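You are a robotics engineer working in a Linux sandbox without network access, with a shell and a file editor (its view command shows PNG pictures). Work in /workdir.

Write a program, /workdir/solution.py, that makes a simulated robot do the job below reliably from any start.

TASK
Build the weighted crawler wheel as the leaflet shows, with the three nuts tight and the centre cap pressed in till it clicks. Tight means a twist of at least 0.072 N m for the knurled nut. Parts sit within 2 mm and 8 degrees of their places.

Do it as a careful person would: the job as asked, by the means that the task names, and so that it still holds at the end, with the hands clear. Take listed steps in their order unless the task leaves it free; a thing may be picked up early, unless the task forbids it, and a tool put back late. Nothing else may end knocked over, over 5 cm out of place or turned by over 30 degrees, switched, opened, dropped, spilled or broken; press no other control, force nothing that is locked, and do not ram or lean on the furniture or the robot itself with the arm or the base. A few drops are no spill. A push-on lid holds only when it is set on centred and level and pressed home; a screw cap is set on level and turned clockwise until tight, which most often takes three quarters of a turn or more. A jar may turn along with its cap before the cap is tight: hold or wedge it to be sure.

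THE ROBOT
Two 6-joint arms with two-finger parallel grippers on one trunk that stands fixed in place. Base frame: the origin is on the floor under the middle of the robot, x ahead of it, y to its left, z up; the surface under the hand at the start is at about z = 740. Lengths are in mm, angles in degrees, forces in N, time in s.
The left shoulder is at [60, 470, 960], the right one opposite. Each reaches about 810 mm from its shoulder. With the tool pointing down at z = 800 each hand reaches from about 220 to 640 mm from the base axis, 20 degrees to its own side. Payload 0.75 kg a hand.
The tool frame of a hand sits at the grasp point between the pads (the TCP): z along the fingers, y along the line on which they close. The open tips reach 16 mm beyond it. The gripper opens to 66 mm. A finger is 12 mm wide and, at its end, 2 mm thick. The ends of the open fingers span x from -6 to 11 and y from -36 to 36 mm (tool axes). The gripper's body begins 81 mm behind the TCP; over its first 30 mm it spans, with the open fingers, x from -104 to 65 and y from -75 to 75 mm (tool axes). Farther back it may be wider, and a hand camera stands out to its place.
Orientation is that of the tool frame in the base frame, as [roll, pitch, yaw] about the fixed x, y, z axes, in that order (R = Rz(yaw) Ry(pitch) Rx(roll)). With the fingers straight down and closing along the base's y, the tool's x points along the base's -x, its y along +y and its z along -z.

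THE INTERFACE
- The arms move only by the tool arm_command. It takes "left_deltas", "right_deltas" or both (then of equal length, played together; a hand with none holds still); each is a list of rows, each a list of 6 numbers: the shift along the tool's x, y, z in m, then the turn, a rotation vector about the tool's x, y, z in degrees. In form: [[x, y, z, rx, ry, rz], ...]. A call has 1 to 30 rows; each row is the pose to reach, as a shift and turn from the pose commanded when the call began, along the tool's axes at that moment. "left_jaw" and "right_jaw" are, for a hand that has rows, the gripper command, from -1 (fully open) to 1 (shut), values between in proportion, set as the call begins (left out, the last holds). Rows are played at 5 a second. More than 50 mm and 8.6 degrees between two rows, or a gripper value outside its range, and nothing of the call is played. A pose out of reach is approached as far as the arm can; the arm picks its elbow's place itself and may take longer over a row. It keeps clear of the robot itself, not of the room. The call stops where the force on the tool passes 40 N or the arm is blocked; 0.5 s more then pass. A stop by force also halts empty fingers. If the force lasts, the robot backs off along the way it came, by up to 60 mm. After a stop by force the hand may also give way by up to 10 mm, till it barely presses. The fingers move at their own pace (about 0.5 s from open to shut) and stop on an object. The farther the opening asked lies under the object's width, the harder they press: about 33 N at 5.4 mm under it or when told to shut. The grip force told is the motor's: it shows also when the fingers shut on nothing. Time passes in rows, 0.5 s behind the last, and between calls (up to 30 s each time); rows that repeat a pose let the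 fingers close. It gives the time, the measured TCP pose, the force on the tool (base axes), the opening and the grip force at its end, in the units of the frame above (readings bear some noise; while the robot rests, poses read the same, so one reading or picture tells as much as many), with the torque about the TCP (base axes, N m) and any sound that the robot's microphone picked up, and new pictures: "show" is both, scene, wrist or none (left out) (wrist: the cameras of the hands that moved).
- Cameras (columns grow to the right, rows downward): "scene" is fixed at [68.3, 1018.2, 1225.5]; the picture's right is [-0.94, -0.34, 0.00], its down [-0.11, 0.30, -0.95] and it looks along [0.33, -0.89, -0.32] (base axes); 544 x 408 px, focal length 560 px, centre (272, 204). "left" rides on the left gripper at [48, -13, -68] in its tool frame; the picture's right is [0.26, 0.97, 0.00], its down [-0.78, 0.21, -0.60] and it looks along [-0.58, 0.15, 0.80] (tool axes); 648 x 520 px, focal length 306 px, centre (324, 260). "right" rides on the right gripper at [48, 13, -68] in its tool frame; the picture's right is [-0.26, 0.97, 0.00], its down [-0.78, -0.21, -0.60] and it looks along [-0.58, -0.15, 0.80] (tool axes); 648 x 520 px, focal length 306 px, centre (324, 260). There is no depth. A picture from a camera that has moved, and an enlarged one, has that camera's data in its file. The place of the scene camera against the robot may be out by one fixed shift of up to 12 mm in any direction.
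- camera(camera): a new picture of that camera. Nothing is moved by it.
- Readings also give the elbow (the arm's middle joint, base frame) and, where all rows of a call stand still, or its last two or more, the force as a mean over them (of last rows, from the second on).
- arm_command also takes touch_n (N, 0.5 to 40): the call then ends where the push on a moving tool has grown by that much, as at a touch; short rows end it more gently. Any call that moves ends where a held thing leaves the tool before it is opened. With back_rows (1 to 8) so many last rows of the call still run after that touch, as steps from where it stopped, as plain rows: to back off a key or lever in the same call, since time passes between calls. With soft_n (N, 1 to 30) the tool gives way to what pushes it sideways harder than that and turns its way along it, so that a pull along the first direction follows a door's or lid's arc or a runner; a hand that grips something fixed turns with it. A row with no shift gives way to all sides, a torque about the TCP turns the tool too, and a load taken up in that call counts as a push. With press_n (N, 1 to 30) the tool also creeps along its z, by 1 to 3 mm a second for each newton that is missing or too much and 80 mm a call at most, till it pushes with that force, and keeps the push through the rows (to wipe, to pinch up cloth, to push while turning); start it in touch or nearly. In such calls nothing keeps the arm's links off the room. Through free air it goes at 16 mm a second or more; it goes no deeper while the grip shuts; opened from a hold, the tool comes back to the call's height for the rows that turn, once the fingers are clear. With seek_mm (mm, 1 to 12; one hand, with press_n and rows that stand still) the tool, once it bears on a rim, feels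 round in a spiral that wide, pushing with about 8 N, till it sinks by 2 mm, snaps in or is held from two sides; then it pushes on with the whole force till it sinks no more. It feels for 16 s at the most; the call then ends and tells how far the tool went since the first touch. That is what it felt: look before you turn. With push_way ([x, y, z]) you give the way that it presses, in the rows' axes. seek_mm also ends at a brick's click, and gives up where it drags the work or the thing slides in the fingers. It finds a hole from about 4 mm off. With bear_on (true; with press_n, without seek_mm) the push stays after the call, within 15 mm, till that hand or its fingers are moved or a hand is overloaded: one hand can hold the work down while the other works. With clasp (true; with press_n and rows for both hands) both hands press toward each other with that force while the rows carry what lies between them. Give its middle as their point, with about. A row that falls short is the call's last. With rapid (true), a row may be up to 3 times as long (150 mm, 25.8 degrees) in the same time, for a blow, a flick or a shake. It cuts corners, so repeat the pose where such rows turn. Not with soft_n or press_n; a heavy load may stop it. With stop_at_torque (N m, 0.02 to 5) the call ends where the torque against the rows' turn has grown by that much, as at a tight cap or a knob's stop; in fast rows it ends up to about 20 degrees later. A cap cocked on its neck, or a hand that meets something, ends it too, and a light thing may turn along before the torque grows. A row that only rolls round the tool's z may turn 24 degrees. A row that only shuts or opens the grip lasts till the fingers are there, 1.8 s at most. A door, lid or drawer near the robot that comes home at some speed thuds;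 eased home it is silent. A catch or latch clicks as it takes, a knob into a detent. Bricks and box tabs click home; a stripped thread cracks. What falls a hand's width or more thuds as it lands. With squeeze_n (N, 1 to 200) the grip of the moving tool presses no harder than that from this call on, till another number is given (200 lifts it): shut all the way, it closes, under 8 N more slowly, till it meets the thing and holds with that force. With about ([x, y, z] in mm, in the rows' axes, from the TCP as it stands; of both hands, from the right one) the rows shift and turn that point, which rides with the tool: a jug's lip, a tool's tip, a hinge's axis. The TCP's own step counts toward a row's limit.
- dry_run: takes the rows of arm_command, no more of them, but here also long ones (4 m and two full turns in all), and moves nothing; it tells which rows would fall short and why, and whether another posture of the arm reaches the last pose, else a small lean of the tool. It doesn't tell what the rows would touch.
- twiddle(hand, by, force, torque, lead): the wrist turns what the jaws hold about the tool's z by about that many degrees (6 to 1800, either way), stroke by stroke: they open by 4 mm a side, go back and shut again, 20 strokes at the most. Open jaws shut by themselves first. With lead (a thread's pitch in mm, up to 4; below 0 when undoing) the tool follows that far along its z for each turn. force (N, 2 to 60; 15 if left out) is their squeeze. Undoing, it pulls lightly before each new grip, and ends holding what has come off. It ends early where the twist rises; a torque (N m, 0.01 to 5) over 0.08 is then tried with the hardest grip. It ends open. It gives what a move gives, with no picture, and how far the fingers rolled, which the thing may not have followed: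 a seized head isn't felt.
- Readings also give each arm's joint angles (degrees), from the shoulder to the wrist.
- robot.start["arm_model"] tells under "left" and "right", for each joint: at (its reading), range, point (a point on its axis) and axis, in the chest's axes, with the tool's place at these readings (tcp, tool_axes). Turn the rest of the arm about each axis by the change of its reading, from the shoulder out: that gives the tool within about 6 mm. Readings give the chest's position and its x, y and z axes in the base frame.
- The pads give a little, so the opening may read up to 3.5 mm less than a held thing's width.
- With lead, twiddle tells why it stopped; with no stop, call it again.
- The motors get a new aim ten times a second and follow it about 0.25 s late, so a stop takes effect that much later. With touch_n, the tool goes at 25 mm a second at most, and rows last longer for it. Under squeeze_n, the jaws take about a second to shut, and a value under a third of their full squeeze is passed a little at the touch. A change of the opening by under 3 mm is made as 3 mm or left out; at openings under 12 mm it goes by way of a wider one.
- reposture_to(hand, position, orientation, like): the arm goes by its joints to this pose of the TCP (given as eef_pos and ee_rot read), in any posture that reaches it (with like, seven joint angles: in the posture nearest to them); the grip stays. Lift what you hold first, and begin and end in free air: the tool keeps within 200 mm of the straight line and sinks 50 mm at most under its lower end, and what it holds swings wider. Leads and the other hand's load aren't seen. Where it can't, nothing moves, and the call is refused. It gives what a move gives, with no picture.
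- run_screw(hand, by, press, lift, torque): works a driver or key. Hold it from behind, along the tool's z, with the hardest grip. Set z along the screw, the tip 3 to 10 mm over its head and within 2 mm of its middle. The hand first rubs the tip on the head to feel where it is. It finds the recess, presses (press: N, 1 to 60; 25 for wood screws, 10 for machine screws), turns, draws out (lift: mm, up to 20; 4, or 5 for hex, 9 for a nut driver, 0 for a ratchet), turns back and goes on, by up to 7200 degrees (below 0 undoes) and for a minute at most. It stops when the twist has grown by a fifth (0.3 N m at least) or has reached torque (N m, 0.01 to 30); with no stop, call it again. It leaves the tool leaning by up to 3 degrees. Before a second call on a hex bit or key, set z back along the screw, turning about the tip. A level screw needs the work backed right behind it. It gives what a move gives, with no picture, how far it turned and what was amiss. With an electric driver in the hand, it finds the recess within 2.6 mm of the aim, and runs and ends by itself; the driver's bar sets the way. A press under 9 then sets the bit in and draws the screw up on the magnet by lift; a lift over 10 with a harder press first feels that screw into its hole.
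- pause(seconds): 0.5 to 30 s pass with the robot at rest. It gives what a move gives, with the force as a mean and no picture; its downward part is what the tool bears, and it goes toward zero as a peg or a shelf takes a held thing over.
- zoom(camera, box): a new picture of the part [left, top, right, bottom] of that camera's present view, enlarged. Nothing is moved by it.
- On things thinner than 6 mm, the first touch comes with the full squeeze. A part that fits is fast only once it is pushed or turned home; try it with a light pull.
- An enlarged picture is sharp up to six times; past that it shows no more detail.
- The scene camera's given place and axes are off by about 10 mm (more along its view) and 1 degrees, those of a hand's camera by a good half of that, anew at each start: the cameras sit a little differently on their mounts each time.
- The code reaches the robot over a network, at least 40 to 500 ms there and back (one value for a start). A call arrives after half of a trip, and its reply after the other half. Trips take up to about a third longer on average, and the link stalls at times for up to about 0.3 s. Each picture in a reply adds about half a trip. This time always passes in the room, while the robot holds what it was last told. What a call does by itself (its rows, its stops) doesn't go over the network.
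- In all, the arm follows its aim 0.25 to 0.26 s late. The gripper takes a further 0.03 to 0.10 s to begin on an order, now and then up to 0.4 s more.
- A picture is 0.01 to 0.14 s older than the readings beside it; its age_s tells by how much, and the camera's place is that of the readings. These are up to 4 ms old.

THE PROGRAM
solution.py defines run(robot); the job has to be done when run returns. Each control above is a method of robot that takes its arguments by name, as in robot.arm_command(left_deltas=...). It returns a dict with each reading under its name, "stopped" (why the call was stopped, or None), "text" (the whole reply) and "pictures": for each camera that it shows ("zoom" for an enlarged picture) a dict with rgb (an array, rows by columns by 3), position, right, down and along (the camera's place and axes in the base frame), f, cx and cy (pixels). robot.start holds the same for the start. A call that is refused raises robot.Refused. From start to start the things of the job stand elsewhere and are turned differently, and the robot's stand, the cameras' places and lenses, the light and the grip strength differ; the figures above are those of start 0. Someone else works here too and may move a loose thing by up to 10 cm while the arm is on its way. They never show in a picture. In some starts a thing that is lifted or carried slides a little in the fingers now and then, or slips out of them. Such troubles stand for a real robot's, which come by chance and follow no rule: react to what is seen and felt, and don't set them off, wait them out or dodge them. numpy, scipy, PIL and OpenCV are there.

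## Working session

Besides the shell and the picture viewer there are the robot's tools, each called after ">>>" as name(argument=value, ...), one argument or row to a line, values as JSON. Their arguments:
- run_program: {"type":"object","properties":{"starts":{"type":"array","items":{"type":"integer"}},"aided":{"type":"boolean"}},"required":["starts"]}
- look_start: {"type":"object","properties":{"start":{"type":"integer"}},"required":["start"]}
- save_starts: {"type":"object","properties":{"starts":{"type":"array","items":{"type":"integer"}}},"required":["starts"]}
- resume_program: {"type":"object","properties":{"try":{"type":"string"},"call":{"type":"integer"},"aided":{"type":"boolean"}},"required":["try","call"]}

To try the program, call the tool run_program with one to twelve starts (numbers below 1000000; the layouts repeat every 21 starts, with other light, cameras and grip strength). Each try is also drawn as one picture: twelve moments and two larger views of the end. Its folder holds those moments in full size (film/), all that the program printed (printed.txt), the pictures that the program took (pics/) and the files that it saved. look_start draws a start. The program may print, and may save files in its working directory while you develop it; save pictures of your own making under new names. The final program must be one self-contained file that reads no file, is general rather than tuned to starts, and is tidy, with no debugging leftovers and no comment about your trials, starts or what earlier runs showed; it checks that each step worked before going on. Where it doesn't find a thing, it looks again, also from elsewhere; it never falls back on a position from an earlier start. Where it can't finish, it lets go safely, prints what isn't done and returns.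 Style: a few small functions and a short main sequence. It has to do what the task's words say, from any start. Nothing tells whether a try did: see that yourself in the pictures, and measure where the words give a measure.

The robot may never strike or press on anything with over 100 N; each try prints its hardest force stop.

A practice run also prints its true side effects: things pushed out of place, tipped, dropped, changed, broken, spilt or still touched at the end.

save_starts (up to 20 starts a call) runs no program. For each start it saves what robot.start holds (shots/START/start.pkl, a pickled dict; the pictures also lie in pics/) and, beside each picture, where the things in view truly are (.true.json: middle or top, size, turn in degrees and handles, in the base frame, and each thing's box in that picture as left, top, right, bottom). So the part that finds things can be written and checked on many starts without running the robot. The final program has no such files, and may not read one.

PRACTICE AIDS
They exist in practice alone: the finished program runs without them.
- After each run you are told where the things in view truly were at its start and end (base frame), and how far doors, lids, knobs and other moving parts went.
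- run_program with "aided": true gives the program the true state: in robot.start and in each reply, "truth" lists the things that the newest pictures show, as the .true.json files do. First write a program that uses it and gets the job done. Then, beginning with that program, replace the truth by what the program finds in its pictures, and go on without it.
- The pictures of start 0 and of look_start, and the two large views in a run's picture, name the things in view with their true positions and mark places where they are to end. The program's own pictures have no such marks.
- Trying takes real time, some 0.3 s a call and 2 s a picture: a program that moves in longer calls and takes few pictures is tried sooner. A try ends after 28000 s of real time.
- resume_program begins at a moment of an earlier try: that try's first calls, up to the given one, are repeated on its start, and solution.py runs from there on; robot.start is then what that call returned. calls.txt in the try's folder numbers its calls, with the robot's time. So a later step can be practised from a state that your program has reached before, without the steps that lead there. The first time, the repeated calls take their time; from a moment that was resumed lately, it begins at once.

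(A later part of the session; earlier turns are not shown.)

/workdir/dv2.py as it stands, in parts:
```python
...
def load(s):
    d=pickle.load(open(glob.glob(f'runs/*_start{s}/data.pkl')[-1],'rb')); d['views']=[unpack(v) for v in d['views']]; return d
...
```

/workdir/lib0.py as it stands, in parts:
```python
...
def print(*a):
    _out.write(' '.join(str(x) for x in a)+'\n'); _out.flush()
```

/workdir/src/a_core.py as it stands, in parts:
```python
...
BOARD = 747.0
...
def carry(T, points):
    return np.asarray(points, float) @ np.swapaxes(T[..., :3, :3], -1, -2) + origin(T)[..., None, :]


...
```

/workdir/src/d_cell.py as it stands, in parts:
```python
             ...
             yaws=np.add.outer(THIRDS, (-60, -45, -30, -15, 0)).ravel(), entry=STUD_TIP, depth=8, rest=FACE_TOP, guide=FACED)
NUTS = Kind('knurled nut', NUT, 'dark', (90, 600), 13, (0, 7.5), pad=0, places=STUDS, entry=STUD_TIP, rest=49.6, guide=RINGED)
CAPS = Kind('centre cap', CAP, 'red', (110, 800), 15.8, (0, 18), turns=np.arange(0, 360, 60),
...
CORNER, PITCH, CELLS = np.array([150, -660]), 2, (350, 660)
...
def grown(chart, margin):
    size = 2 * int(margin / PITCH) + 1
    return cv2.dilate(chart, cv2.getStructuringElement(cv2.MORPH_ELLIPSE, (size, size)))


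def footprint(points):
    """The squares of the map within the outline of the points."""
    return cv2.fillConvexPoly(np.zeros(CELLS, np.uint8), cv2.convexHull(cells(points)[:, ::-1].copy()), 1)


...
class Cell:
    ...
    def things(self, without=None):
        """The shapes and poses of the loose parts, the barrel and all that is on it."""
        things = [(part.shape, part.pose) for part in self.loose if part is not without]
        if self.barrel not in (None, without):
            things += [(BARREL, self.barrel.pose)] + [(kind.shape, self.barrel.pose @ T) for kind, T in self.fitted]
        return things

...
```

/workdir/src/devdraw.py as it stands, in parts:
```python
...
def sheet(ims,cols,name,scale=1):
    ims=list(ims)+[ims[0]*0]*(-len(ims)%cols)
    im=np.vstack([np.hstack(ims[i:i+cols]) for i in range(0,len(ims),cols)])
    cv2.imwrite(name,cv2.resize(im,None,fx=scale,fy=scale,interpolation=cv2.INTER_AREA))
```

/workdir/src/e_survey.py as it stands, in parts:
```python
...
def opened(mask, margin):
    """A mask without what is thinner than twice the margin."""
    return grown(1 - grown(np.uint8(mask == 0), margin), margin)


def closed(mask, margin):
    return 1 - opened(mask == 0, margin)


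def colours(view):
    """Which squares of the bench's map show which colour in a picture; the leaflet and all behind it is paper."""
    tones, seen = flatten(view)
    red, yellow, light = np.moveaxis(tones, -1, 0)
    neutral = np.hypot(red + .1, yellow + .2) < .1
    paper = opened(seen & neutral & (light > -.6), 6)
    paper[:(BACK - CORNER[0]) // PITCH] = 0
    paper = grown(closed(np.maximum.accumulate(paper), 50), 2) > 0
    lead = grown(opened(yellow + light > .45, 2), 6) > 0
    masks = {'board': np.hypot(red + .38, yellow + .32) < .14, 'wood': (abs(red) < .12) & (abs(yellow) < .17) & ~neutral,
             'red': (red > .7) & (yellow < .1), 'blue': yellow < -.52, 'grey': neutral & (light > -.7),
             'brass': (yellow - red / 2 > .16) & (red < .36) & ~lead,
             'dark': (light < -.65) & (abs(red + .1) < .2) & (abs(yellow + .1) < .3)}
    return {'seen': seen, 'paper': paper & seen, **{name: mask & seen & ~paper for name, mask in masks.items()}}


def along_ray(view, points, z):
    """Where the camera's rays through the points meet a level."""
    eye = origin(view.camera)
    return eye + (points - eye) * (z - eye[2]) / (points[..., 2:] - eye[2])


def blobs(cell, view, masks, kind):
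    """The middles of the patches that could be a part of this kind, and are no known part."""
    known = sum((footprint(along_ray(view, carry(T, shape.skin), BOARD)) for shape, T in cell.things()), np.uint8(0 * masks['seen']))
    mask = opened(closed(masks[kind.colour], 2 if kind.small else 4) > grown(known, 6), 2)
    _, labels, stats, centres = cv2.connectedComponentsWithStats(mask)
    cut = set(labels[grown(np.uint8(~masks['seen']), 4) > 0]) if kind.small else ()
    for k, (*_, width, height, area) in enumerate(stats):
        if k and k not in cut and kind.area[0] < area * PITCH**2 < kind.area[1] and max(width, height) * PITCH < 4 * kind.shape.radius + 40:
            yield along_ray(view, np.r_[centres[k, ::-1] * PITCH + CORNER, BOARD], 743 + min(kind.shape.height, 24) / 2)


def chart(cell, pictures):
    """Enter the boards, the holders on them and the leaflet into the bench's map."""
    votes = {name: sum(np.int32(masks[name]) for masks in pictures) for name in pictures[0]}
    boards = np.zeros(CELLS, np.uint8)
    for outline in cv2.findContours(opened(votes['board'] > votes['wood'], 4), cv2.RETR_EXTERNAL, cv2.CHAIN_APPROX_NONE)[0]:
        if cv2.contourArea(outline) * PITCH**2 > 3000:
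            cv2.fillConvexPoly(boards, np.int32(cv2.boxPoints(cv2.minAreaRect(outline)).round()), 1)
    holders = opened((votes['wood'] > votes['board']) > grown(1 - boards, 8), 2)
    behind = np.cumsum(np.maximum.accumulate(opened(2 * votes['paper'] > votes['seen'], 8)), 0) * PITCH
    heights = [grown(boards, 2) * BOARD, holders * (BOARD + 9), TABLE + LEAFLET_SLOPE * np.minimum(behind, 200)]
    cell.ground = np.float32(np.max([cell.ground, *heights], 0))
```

```bash
cd /workdir && cat src/dev.py src/devdraw.py && cat t4.py t5.py t6.py && cat dv2.py q7.py mo.sh
```

```text
# ---- dev harness
import pickle, time, builtins, base64, zlib, traceback
np.set_printoptions(precision=2, suppress=True, linewidth=200)
_out=open('dbg.txt','w'); _L=[None]; _shown=[0]
def dbg(*a):
    _out.write('[%d %.0fs c%.0f] '%(_L[0].n,_L[0].clock,time.process_time())+' '.join('%.2f'%x if isinstance(x,float) else str(x) for x in a)+'\n'); _out.flush()
def show(view,items):
    _shown[0]+=1
    cv2.imwrite('o_%04d_%03d.jpg'%(_L[0].n,_shown[0]),overlay(view,items),[1,88])
    d={k:v for k,v in view.__dict__.items() if k not in('arm','load','rgb')}; d.update(mount=view.arm.mount,side=view.arm.side,n=_L[0].n,items=[(SHAPES.get(id(s)),T) for s,T in items],load=view.load and (SHAPES.get(id(view.load[0])),view.load[1]))
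    with open('views.pkl','ab') as f: pickle.dump(d,f)
SHAPES={id(v):k for k,v in list(globals().items()) if isinstance(v,Shape)}
KINDS={k:v for k,v in list(globals().items()) if isinstance(v,Kind)}
def things(r,name): return [t for t in r['truth'] if t['name']==name]
class Log:
    def __init__(s, robot):
        s._r=robot; s.start=robot.start; s.Refused=robot.Refused; s.n=0; s.last=robot.start; s.truth=None; s.seen={}; s.clock=0; _L[0]=s
    def __getattr__(s,name):
        f=getattr(s._r,name)
        def g(**kw):
            r=f(**kw); s.n+=1; s.last=r; s.clock=r.get('clock',s.clock)
            if r.get('truth'):
                s.truth=r['truth']
                for t in s.truth: s.seen[t['name'],tuple(t.get('centre',[0]))]=t
            ex=[l for l in r['text'].split('\n') if not l.startswith(('clock','left_','right_','chest','pictures','left joints allow','right joints allow'))]
            if name not in('zoom','camera') and (ex or r.get('stopped')): dbg('   #',name,r.get('stopped'),ex)
            return r
        return g
def _kn(k): return [n for n,v in KINDS.items() if v is k][0]
def checkpoint(cell,label):
    _L[0].pause(seconds=.5)
    P=lambda p: None if p is None else (_kn(p.kind),p.pose,p.grip)
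    st=dict(clock=_L[0].last['clock'],n=_L[0].n,label=label,ground=cell.ground,barrel=P(cell.barrel),loose=[P(p) for p in cell.loose],fitted=[(_kn(k),T) for k,T in cell.fitted],
        rest={k:v for k,v in cell.__dict__.items() if k not in('arms','ground','barrel','loose','fitted')},
        arms=[{k:(v if k!='load' else None if v is None else cell.loose.index(v) if v in cell.loose else -1) for k,v in a.__dict__.items() if k not in('robot','pair')} for a in cell.arms])
    open('ck_%04d_%s.txt'%(_L[0].n,label),'w').write(base64.b64encode(zlib.compress(pickle.dumps(st))).decode())
    dbg('==== checkpoint',label,_L[0].last.get('clock'))
def restore(robot,text):
    S=[pickle.loads(zlib.decompress(base64.b64decode(t))) for t in text.split()]; st=min(S,key=lambda s:abs(s.get('clock',1e4)-robot.start.get('clock',1e4))); c=Cell.__new__(Cell); robot.n=st['n']
    def P(x):
        if x is None: return None
        p=Part(KINDS[x[0]],x[1]); p.grip=x[2]; return p
    c.__dict__.update(st['rest']); c.ground=st['ground']; c.barrel=P(st['barrel']); c.loose=[P(x) for x in st['loose']]; c.fitted=[(KINDS[k],T) for k,T in st['fitted']]; c.arms=[]
    for d in st['arms']:
        a=Arm.__new__(Arm); a.__dict__.update(d); a.robot=robot; a.load=None if d['load'] is None else c.barrel if d['load']<0 else c.loose[d['load']]; c.arms.append(a); a.pair=c.arms
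    return c
STATE=None

def overlay(view,items,scale=1):
    im=(255*(view.rgb/255.)**.7).astype(np.uint8)[...,::-1].copy()
    if scale!=1: im=cv2.resize(im,None,fx=scale,fy=scale,interpolation=cv2.INTER_CUBIC)
    for shape,T in items:
        for u in view.outline(shape,T)[1]: cv2.circle(im,tuple(int(x) for x in np.round(((u+.5)*scale-.5)*16)),14,(0,255,0),-1,cv2.LINE_AA,4)
    return im
def sheet(ims,cols,name,scale=1):
    ims=list(ims)+[ims[0]*0]*(-len(ims)%cols)
    im=np.vstack([np.hstack(ims[i:i+cols]) for i in range(0,len(ims),cols)])
    cv2.imwrite(name,cv2.resize(im,None,fx=scale,fy=scale,interpolation=cv2.INTER_AREA))
NAMES={'brass slug':SLUGS,'hex hub':HUBS,'knurled nut':NUTS,'centre cap':CAPS,'spoked face':FACES,'bead ring':RINGS,'crawler tyre':TYRES}
def true_survey(robot,c):
    robot.seen={}
    for a in c.arms[::-1]:
        for k in[(38,520,0),(14,480,30),(14,290,0)]:
            travel(c,a,stance(a,*k)); snap(a)
    B=[t for t in robot.seen.values() if t['name']=='wheel barrel'][-1]; d=np.r_[origin(c.barrel.pose)[:2]-B['centre'][:2],0]; dbg('offset',d)
    for t in robot.seen.values():
        if t['name'] in NAMES:
            k=NAMES[t['name']]; c.loose.append(Part(k,shift(np.array(t['centre'])+d-k.shape.middle)))
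        elif 'board' in t['name']:
            P=carry(shift(np.array(t['centre'])+d)@rz(t['yaw']),np.array([[1,1,0],[1,-1,0],[-1,-1,0],[-1,1,0]])*t['size']/2)
            cv2.fillConvexPoly(c.ground,cells(P)[:,::-1].copy(),747.)
    x=np.arange(350)*2+150; c.ground[:,165:440]=np.maximum(c.ground[:,165:440],(740+(x-672)*1.15)[:,None])
    dbg([p.kind.name for p in c.loose])
def start(robot):
    c=Cell(robot)
    B=things(robot.start,'wheel barrel')[0]; c.barrel=Part(BARRELS,shift((*B['centre'][:2],740)))
    for a in c.arms: a.posture(a.joints(stance(a,14,290)))
    for a in c.arms: dbg('mount',find_mount(a),origin(a.mount)-origin(a.told_mount))
    for a in c.arms: study_barrel(c,a,(90,130,170),5)
    true_survey(robot,c)
    return c
def run(robot):
    robot=Log(robot)
    if STATE: c=restore(robot,STATE)
    else: c=start(robot); checkpoint(c,'survey')
    try:
        if len(c.places)<2: bring_barrel(c); checkpoint(c,'site')
        steps=[(HUBS,HUBS.places[0],11)]+[(SLUGS,p,11) for p in BORES]+[(FACES,FACES.places[0],20)]
        for k,p,d in steps[len(c.fitted):][:3]:
            fit_part(c,k,p,d); checkpoint(c,'fit%d'%len(c.fitted))
    except Exception: dbg(traceback.format_exc())

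OPT=[200,3]
def probe(c,arm,tool,holder,label):
    T=shift((0,0,16.2+(arm.pose[2,3]-16.2-740-49.6+c.turned/360*.7)))@rx(180)
    view=snap(arm,origin(arm.pose@T@up(6)),40); view.tool,view.camera,view.load=np.eye(4),arm.mount,None
    g,sc=max((refine([(view,NUT)],shift((x,0,z))@T,np.array([5,.4,3,1.5,5,2])) for x in(-3,0,3) for z in (-2,1)),key=lambda f:f[1]); show(view,[(NUT,g)])
    dbg('  ',label,c.turned,'q5 %.0f op %.1f'%(arm.q[5],arm.opening),'off',origin(arm.pose)-origin(tool),'tilt %.1f'%lean(arm.pose@rx(180)),'nut %.2f'%sc,origin(g),g[:2,2]*57.3,'hold',origin(holder.pose@shift(TIP)),[(t['centre'],t['yaw'],t['tilt']) for t in arm.robot.truth or [] if t['name']=='bead ring'])
def tr(c): dbg('      truth',[(t['name'][:5],t['centre'],t['yaw'],t['tilt']) for t in c.arms[0].robot.truth or [] if t['name'] in('knurled nut','wheel barrel','centre cap','bead ring') and abs(t['centre'][1])<80])
def start_nut(c,place):
    part=min((p for p in c.loose if p.kind is NUTS),key=lambda p:norm(p.middle-SITE))
    arm=fetch(c,part); seat=insert(c,arm,place,0)
    arm.jaws(0,squeeze_n=10); arm.roll(arm.aim[5]+120); arm.jaws(20,squeeze_n=200)
    let_go(c,arm); c.loose.remove(part); c.fitted.append((NUTS,seat@up(NUTS.entry-1.5)))
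    c.turned=120; arm.jaws(66); check_wheel(c,arm,c.guide(RINGED)); tr(c)
def run(robot):
    robot=Log(robot); c=restore(robot,STATE); c.setbacks=0
    try:
        for s,o in zip(STUDS[[1,0]],([200,3],[14,3])):
            OPT[:]=o; start_nut(c,s)
            for k in range(2):
                try: tighten(c,s); tr(c); break
                except Trouble as e: dbg(traceback.format_exc()); tr(c)
        checkpoint(c,'nuts')
    except Exception: dbg(traceback.format_exc())
NAMES={'brass slug':SLUGS,'hex hub':HUBS,'knurled nut':NUTS,'centre cap':CAPS,'spoked face':FACES,'bead ring':RINGS,'crawler tyre':TYRES,'wheel barrel':BARRELS}
def pack(v,kind,truth):
    d={k:x for k,x in v.__dict__.items() if k not in('arm','load')}; d.update(mount=v.arm.mount,side=v.arm.side,kind=kind,truth=truth); return d
def run(robot):
    robot=Log(robot); c=Cell(robot); V=[]
    B=things(robot.start,'wheel barrel')[0]; c.barrel=Part(BARRELS,shift((*B['centre'][:2],740)))
    for a in c.arms: a.posture(a.joints(stance(a,14,290)))
    for a in c.arms: dbg('mount',find_mount(a),origin(a.mount)-origin(a.told_mount))
    for a in c.arms[::-1]:
        V.append(pack(look_at(c,a,np.array([550,-50 if a.side=='right' else 50,740.])),'first',robot.truth))
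    for a in c.arms: study_barrel(c,a,(90,130,170),5)
    B=[t for t in robot.seen.values() if t['name']=='wheel barrel'][-1]; d=np.r_[origin(c.barrel.pose)[:2]-B['centre'][:2],0]; dbg('offset',d)
    for p in LOOKOUTS:
        a=nearest_arm(c,p); v=look_at(c,a,p); T=robot.truth; V.append(pack(v,'survey',T))
    checkpoint(c,'seen')
    pickle.dump(dict(views=V,offset=d,barrel=c.barrel.pose,truth=list(robot.seen.values())),open('data.pkl','wb'))
for f in('a_core','b_shapes','c_vision','d_cell','e_survey','f_handle','devdraw'): exec(open(f'src/{f}.py').read())
import pickle,glob,time
np.set_printoptions(precision=2,suppress=True,linewidth=200)
def dbg(*a): pass
def show(*a): pass
def unpack(d):
    v=View.__new__(View); v.__dict__.update(d); v.load=None; v.arm=type('A',(),dict(mount=d['mount'],side=d['side'])); return v
def load(s):
    d=pickle.load(open(glob.glob(f'runs/*_start{s}/data.pkl')[-1],'rb')); d['views']=[unpack(v) for v in d['views']]; return d
STARTS=[63,65,66,67,68,70,72,75,76,77,78,80]
NAMES={'brass slug':SLUGS,'hex hub':HUBS,'knurled nut':NUTS,'centre cap':CAPS,'spoked face':FACES,'bead ring':RINGS,'crawler tyre':TYRES,'wheel barrel':BARRELS}
exec(open('dv2.py').read())
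import collections,sys
G=[]; FP=collections.Counter(); crops=[]
for s in STARTS:
    d=load(s); off=d['offset']; T={(t['name'],tuple(t['centre'])):t for v in d['views'][2:] for t in v.truth if t['name'] in NAMES}
    T=[(NAMES[n],np.array(c)+off,t) for (n,c),t in T.items()]
    c=Cell.__new__(Cell); c.ground=np.full(CELLS,TABLE,np.float32); c.barrel=None; c.fitted=[]; hits=np.zeros(len(T),int); pics=[]; err=[]
    for v in d['views'][2:]:
        M=colours(v); pics.append(M); c.loose=[]
        for k in BY_SIZE:
            for m in blobs(c,v,M,k):
                ds=[norm((along_ray(v,m,p[2])-p)[:2]) if kk is k else 1e3 for kk,p,t in T]; j=np.argmin(ds)
                if ds[j]<14+k.shape.radius/2: hits[j]+=1; err.append(ds[j])
                else:
                    FP[k.name]+=1; u=v.project(m[None])[0].astype(int); im=cv2.copyMakeBorder(v.rgb,40,40,40,40,0)[u[1]:u[1]+80,u[0]:u[0]+80,::-1]
                    im=cv2.resize(im,None,fx=1.5,fy=1.5); cv2.putText(im,k.name[-4:]+str(s),(2,12),0,.45,(0,0,255)); crops.append(im)
            c.loose+=[Part(kk,shift(p-kk.shape.middle)) for kk,p,t in T if kk is k and not k.small]
    print(s,len(T),' '.join('%s%d'%(k.name.split()[-1][:2],h) for (k,p,t),h in sorted(zip(T,hits),key=lambda z:z[0][0].name)),'err',np.percentile(err,[50,95]))
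    chart(c,pics); G.append(cv2.applyColorMap(np.uint8(np.clip((c.ground-738)*8,0,255)),cv2.COLORMAP_JET))
    for k,p,t in T: cv2.circle(G[-1],tuple(int(x) for x in cells(p)[::-1]),int(k.shape.radius/2)+1,(255,255,255))
print(FP)
sheet(G,3,'v/a.png',.9); sheet(crops[:150],15,'v/b.png',1)
#!/bin/bash
# mo.sh cols scale files...
c=$1; s=$2; shift; shift; python mont.py v/a.png $c $s "$@"
```

```bash
cd /workdir && time python q7.py
```

```text
63 15 ba5 ri2 sl3 sl2 sl5 sl3 sl7 sl4 ca3 hu2 nu3 nu1 nu0 fa3 ty5 err [ 2.81 18.79]
65 15 ba7 ri3 sl3 sl5 sl3 sl4 sl3 sl5 ca4 hu5 nu4 nu4 nu6 fa3 ty3 err [ 2.36 12.68]
66 15 ba7 ri2 sl3 sl3 sl1 sl4 sl2 sl2 ca4 hu3 nu2 nu6 nu5 fa2 ty5 err [ 2.47 19.48]
67 15 ba6 ri4 sl4 sl4 sl4 sl1 sl3 sl3 ca3 hu2 nu5 nu2 nu3 fa4 ty5 err [ 3.31 29.23]
68 15 ba6 ri2 sl4 sl3 sl2 sl3 sl1 sl2 ca4 hu2 nu3 nu5 nu2 fa4 ty1 err [ 3.04 15.01]
70 15 ba6 ri3 sl4 sl3 sl5 sl3 sl5 sl3 ca5 hu6 nu3 nu2 nu2 fa4 ty2 err [ 3.1  14.15]
72 15 ba4 ri4 sl3 sl2 sl5 sl4 sl4 sl4 ca3 hu5 nu3 nu3 nu4 fa5 ty6 err [ 2.52 13.62]
75 15 ba7 ri3 sl4 sl2 sl1 sl2 sl5 sl1 ca2 hu5 nu2 nu5 nu2 fa6 ty4 err [ 6.38 19.15]
76 15 ba6 ri4 sl4 sl6 sl4 sl6 sl5 sl3 ca5 hu3 nu4 nu4 nu4 fa4 ty6 err [ 3.92 13.93]
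77 15 ba7 ri4 sl4 sl6 sl2 sl3 sl4 sl2 ca5 hu2 nu4 nu4 nu1 fa6 ty2 err [ 2.53 14.83]
78 15 ba6 ri4 sl3 sl2 sl3 sl5 sl5 sl3 ca3 hu2 nu5 nu2 nu5 fa2 ty3 err [ 3.99 19.89]
80 15 ba7 ri3 sl4 sl2 sl2 sl6 sl5 sl2 ca5 hu3 nu3 nu3 nu6 fa3 ty3 err [ 3.16 20.44]
Counter({'knurled nut': 159, 'hex hub': 143, 'brass slug': 96, 'spoked face': 35, 'centre cap': 23, 'barrel': 21, 'tyre': 5})
real	0m50.452s
user	1m36.760s
sys	0m0.396s
```

View /workdir/v/a.png

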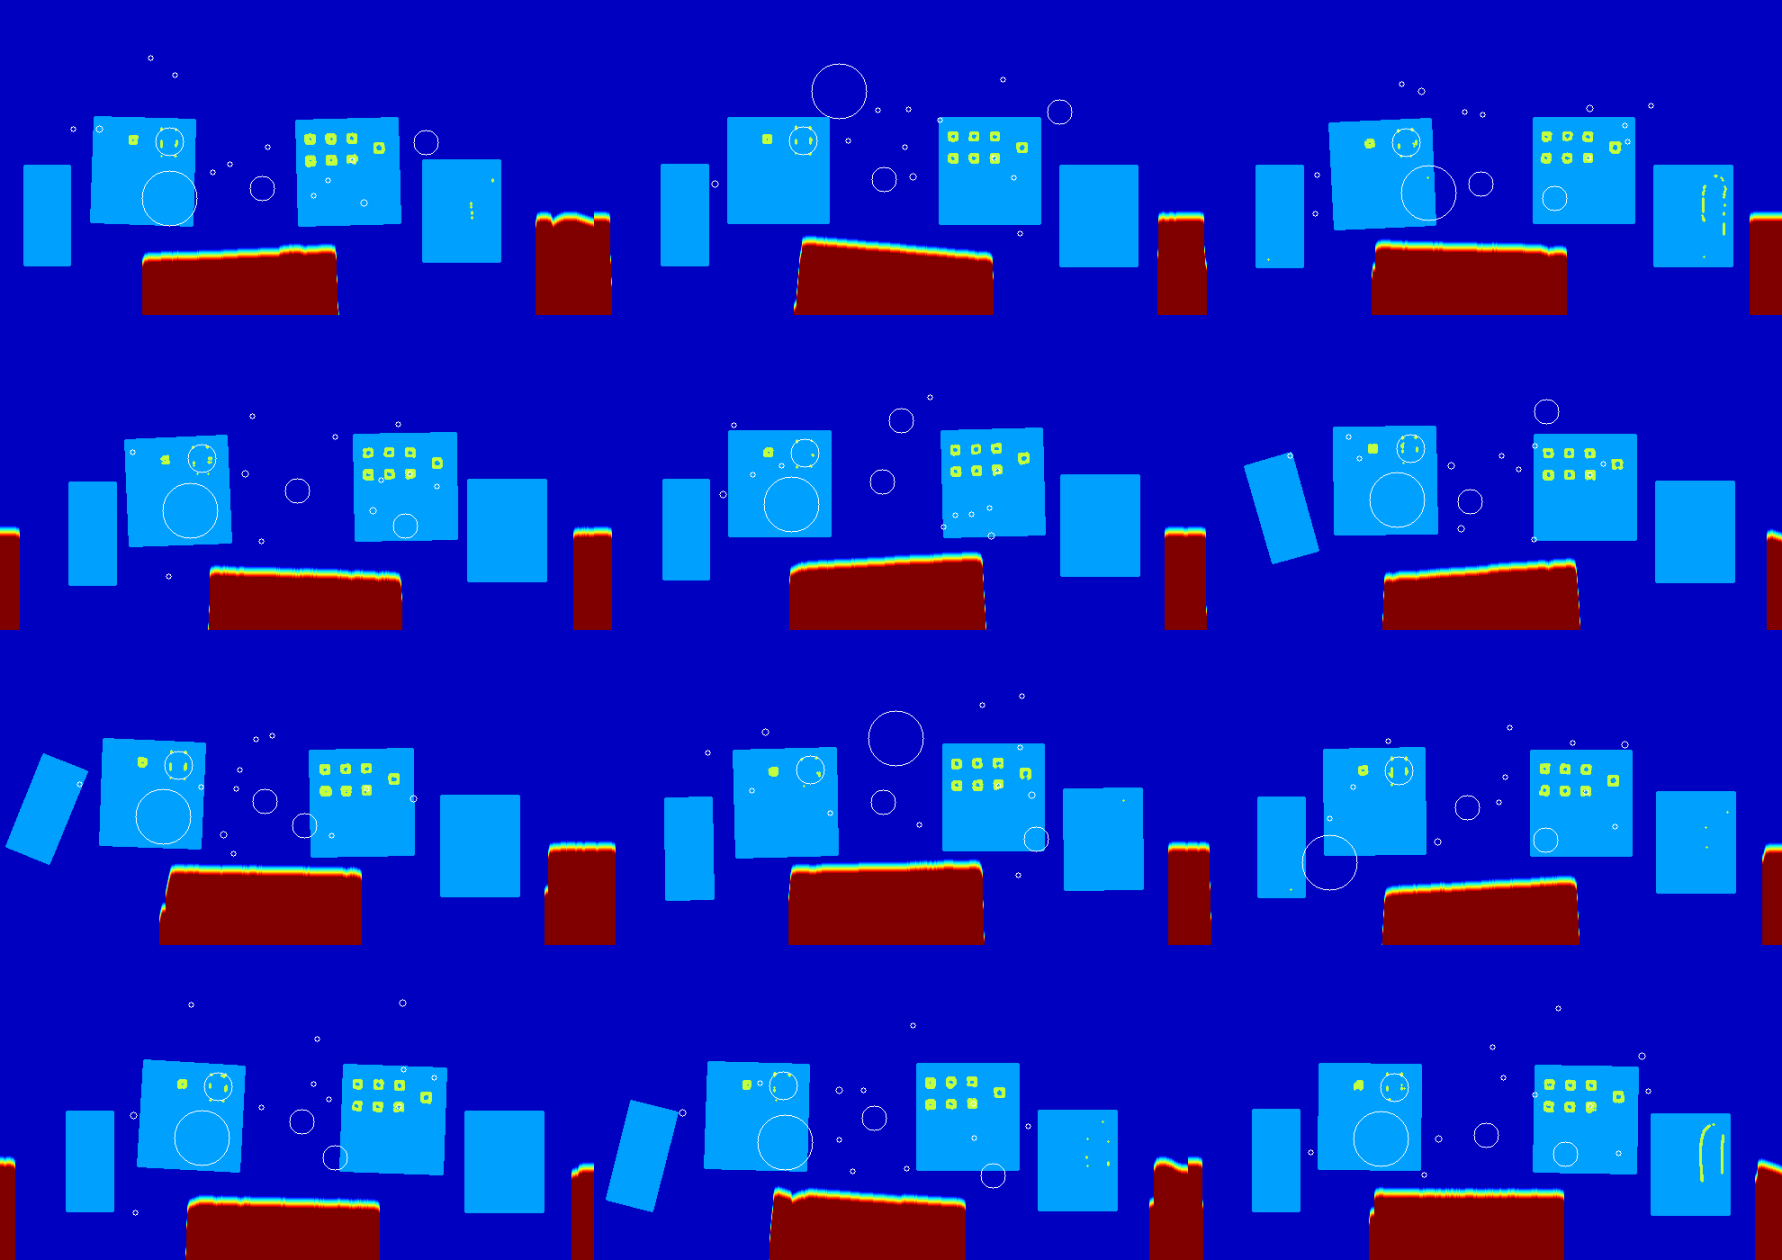

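```bash
cd /workdir && cat > q8.py <<'E'
exec(open('dv2.py').read())
import sys
s=int(sys.argv[1]); d=load(s)
sheet([v.rgb[...,::-1] for v in d['views'][2:]],4,'v/a.png',.72)
print(sorted({(t['name'],tuple(t['centre']),tuple(t['size'])) for v in d['views'][2:] for t in v.truth}))
E
python q8.py 63
```

```text
Traceback (most recent call last):
  File "/workdir/q8.py", line 5, in <module>
    print(sorted({(t['name'],tuple(t['centre']),tuple(t['size'])) for v in d['views'][2:] for t in v.truth}))
                                                      ~^^^^^^^^
KeyError: 'size'
```

View /workdir/v/a.png

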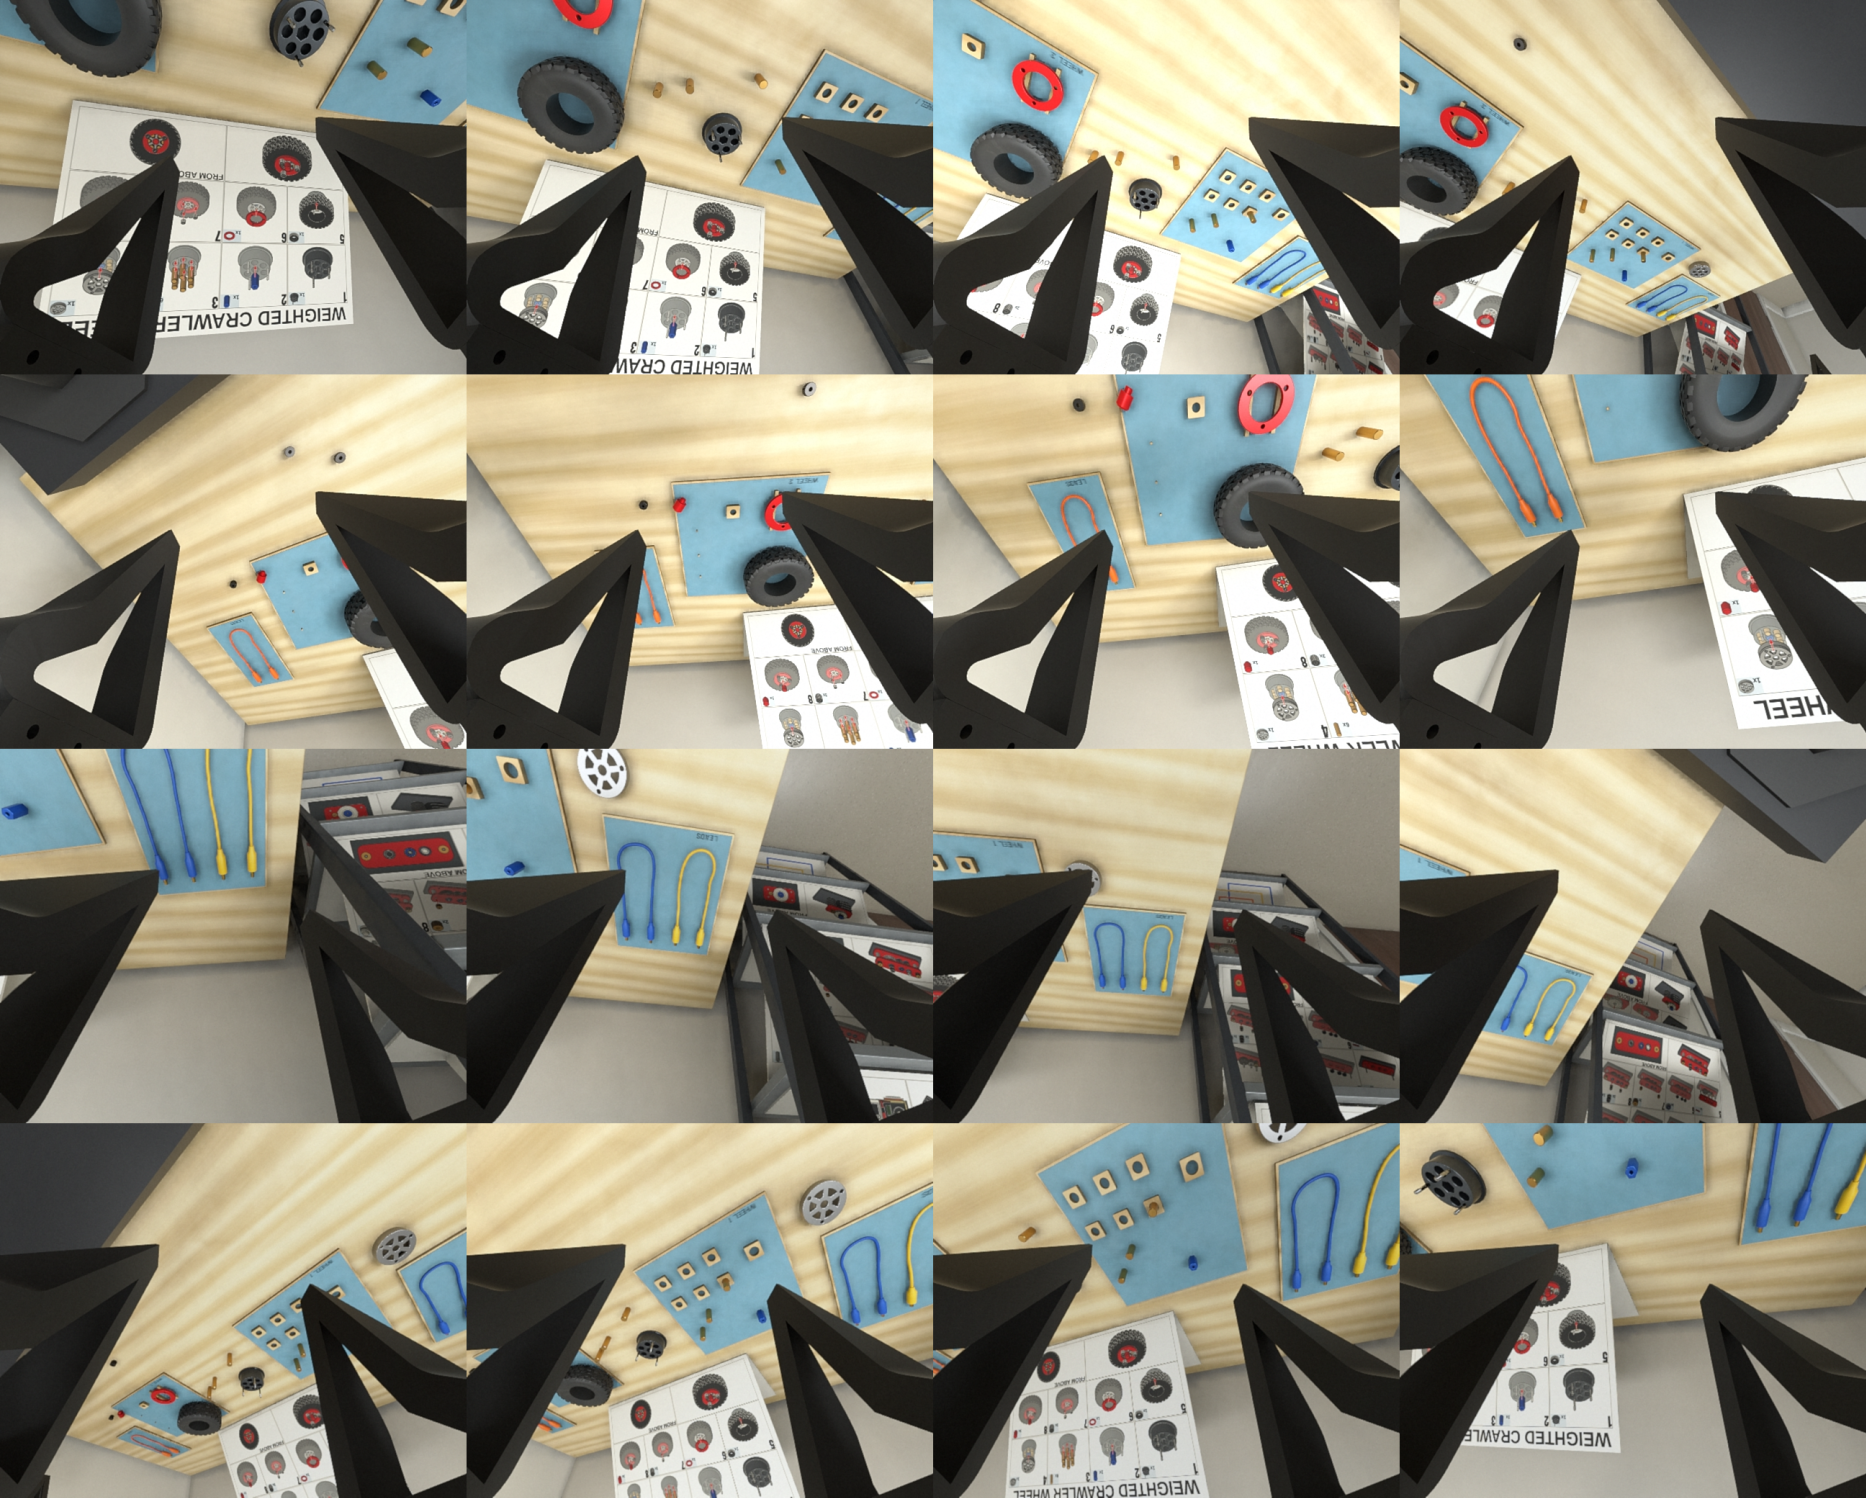

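```bash
cd /workdir && python - <<'E'
s=open('src/e_survey.py').read()
a=s.index("    lead = grown(opened(yellow"); b=s.index("def along_ray")
s=s[:a]+'''    masks = {'board': np.hypot(red + .38, yellow + .32) < .14, 'wood': (abs(red) < .12) & (abs(yellow) < .17) & ~neutral,
             'red': (red > .7) & (yellow < .1), 'blue': yellow < -.52, 'grey': neutral & (light > -.7),
             'brass': (yellow - red / 2 > .16) & (red < .36),
             'dark': (light < -.65) & (abs(red + .1) < .2) & (abs(yellow + .1) < .3)}
    masks['steel'] = masks['dark'] | masks['grey']
    bench = opened(seen & (light > -.5) & (masks['board'] | masks['wood']), 8)
    bench = footprint(np.argwhere(bench) * PITCH + CORNER) & seen & ~paper > 0
    return {'seen': seen, 'paper': paper & seen, 'bench': bench, **{name: mask & bench for name, mask in masks.items()}}


'''+s[b:]
a=s.index("def blobs"); b=s.index("def chart")
s=s[:a]+'''def blobs(cell, view, masks, kind):
    """The middles of the patches that could be a part of this kind, and are no known part."""
    known = np.zeros(CELLS, np.uint8)
    for shape, T in cell.things():
        known |= footprint(along_ray(view, carry(T, shape.skin), BOARD))
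    mask = closed(masks[kind.colour], 4) > grown(known, 6)
    _, labels, stats, _ = cv2.connectedComponentsWithStats(np.uint8(mask))
    labels *= opened(closed(masks[kind.colour], 2 if kind.small else 4) & mask, 2)
    cut = set(labels[grown(np.uint8(~masks['bench']), 4) > 0]) if kind.small else set()
    for k in set(labels[labels > 0]) - cut:
        spots = np.argwhere(labels == k) * PITCH + CORNER
        if kind.area[0] < len(spots) * PITCH**2 < kind.area[1] and stats[k, 2:4].max() * PITCH < 4 * kind.shape.radius + 40:
            yield along_ray(view, np.r_[spots.mean(0), BOARD], 743 + min(kind.shape.height, 24) / 2)


'''+s[b:]
open('src/e_survey.py','w').write(s)
s=open('src/d_cell.py').read()
s=s.replace("NUT, 'dark', (90","NUT, 'steel', (90")
open('src/d_cell.py','w').write(s)
E
time python q7.py
```

```text
63 15 ba5 ri2 sl3 sl2 sl5 sl2 sl6 sl4 ca3 hu2 nu3 nu1 nu1 fa3 ty4 err [ 2.76 16.02]
65 15 ba7 ri3 sl3 sl5 sl3 sl2 sl3 sl5 ca3 hu5 nu4 nu5 nu6 fa2 ty3 err [ 2.28 12.88]
66 15 ba7 ri2 sl3 sl3 sl1 sl4 sl2 sl2 ca3 hu3 nu5 nu6 nu5 fa2 ty5 err [ 2.61 26.33]
67 15 ba6 ri4 sl4 sl3 sl4 sl1 sl2 sl2 ca3 hu2 nu5 nu2 nu4 fa4 ty3 err [ 3.04 18.33]
68 15 ba6 ri2 sl4 sl3 sl2 sl3 sl1 sl2 ca4 hu2 nu4 nu5 nu0 fa5 ty1 err [ 2.99 15.01]
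70 15 ba6 ri2 sl4 sl3 sl3 sl2 sl4 sl4 ca5 hu6 nu3 nu3 nu2 fa4 ty2 err [ 3.01 13.56]
72 15 ba4 ri4 sl3 sl2 sl5 sl4 sl4 sl3 ca3 hu5 nu3 nu3 nu4 fa5 ty5 err [ 2.37 13.89]
75 15 ba7 ri3 sl4 sl1 sl1 sl2 sl5 sl1 ca2 hu5 nu2 nu5 nu2 fa6 ty4 err [ 6.35 20.73]
76 15 ba6 ri3 sl4 sl6 sl3 sl6 sl5 sl0 ca5 hu3 nu3 nu4 nu3 fa4 ty5 err [ 3.85 14.17]
77 15 ba7 ri3 sl4 sl5 sl3 sl2 sl3 sl2 ca5 hu2 nu4 nu4 nu2 fa6 ty2 err [ 2.61 15.87]
78 15 ba6 ri4 sl3 sl2 sl3 sl4 sl5 sl4 ca3 hu2 nu5 nu3 nu5 fa2 ty2 err [ 4.34 16.02]
80 15 ba6 ri3 sl4 sl2 sl2 sl6 sl5 sl4 ca5 hu3 nu3 nu1 nu5 fa3 ty3 err [ 3.45 17.  ]
Counter({'knurled nut': 140, 'brass slug': 15, 'spoked face': 13, 'barrel': 7, 'centre cap': 3, 'tyre': 1})
real	0m52.710s
user	1m38.964s
sys	0m0.365s
```

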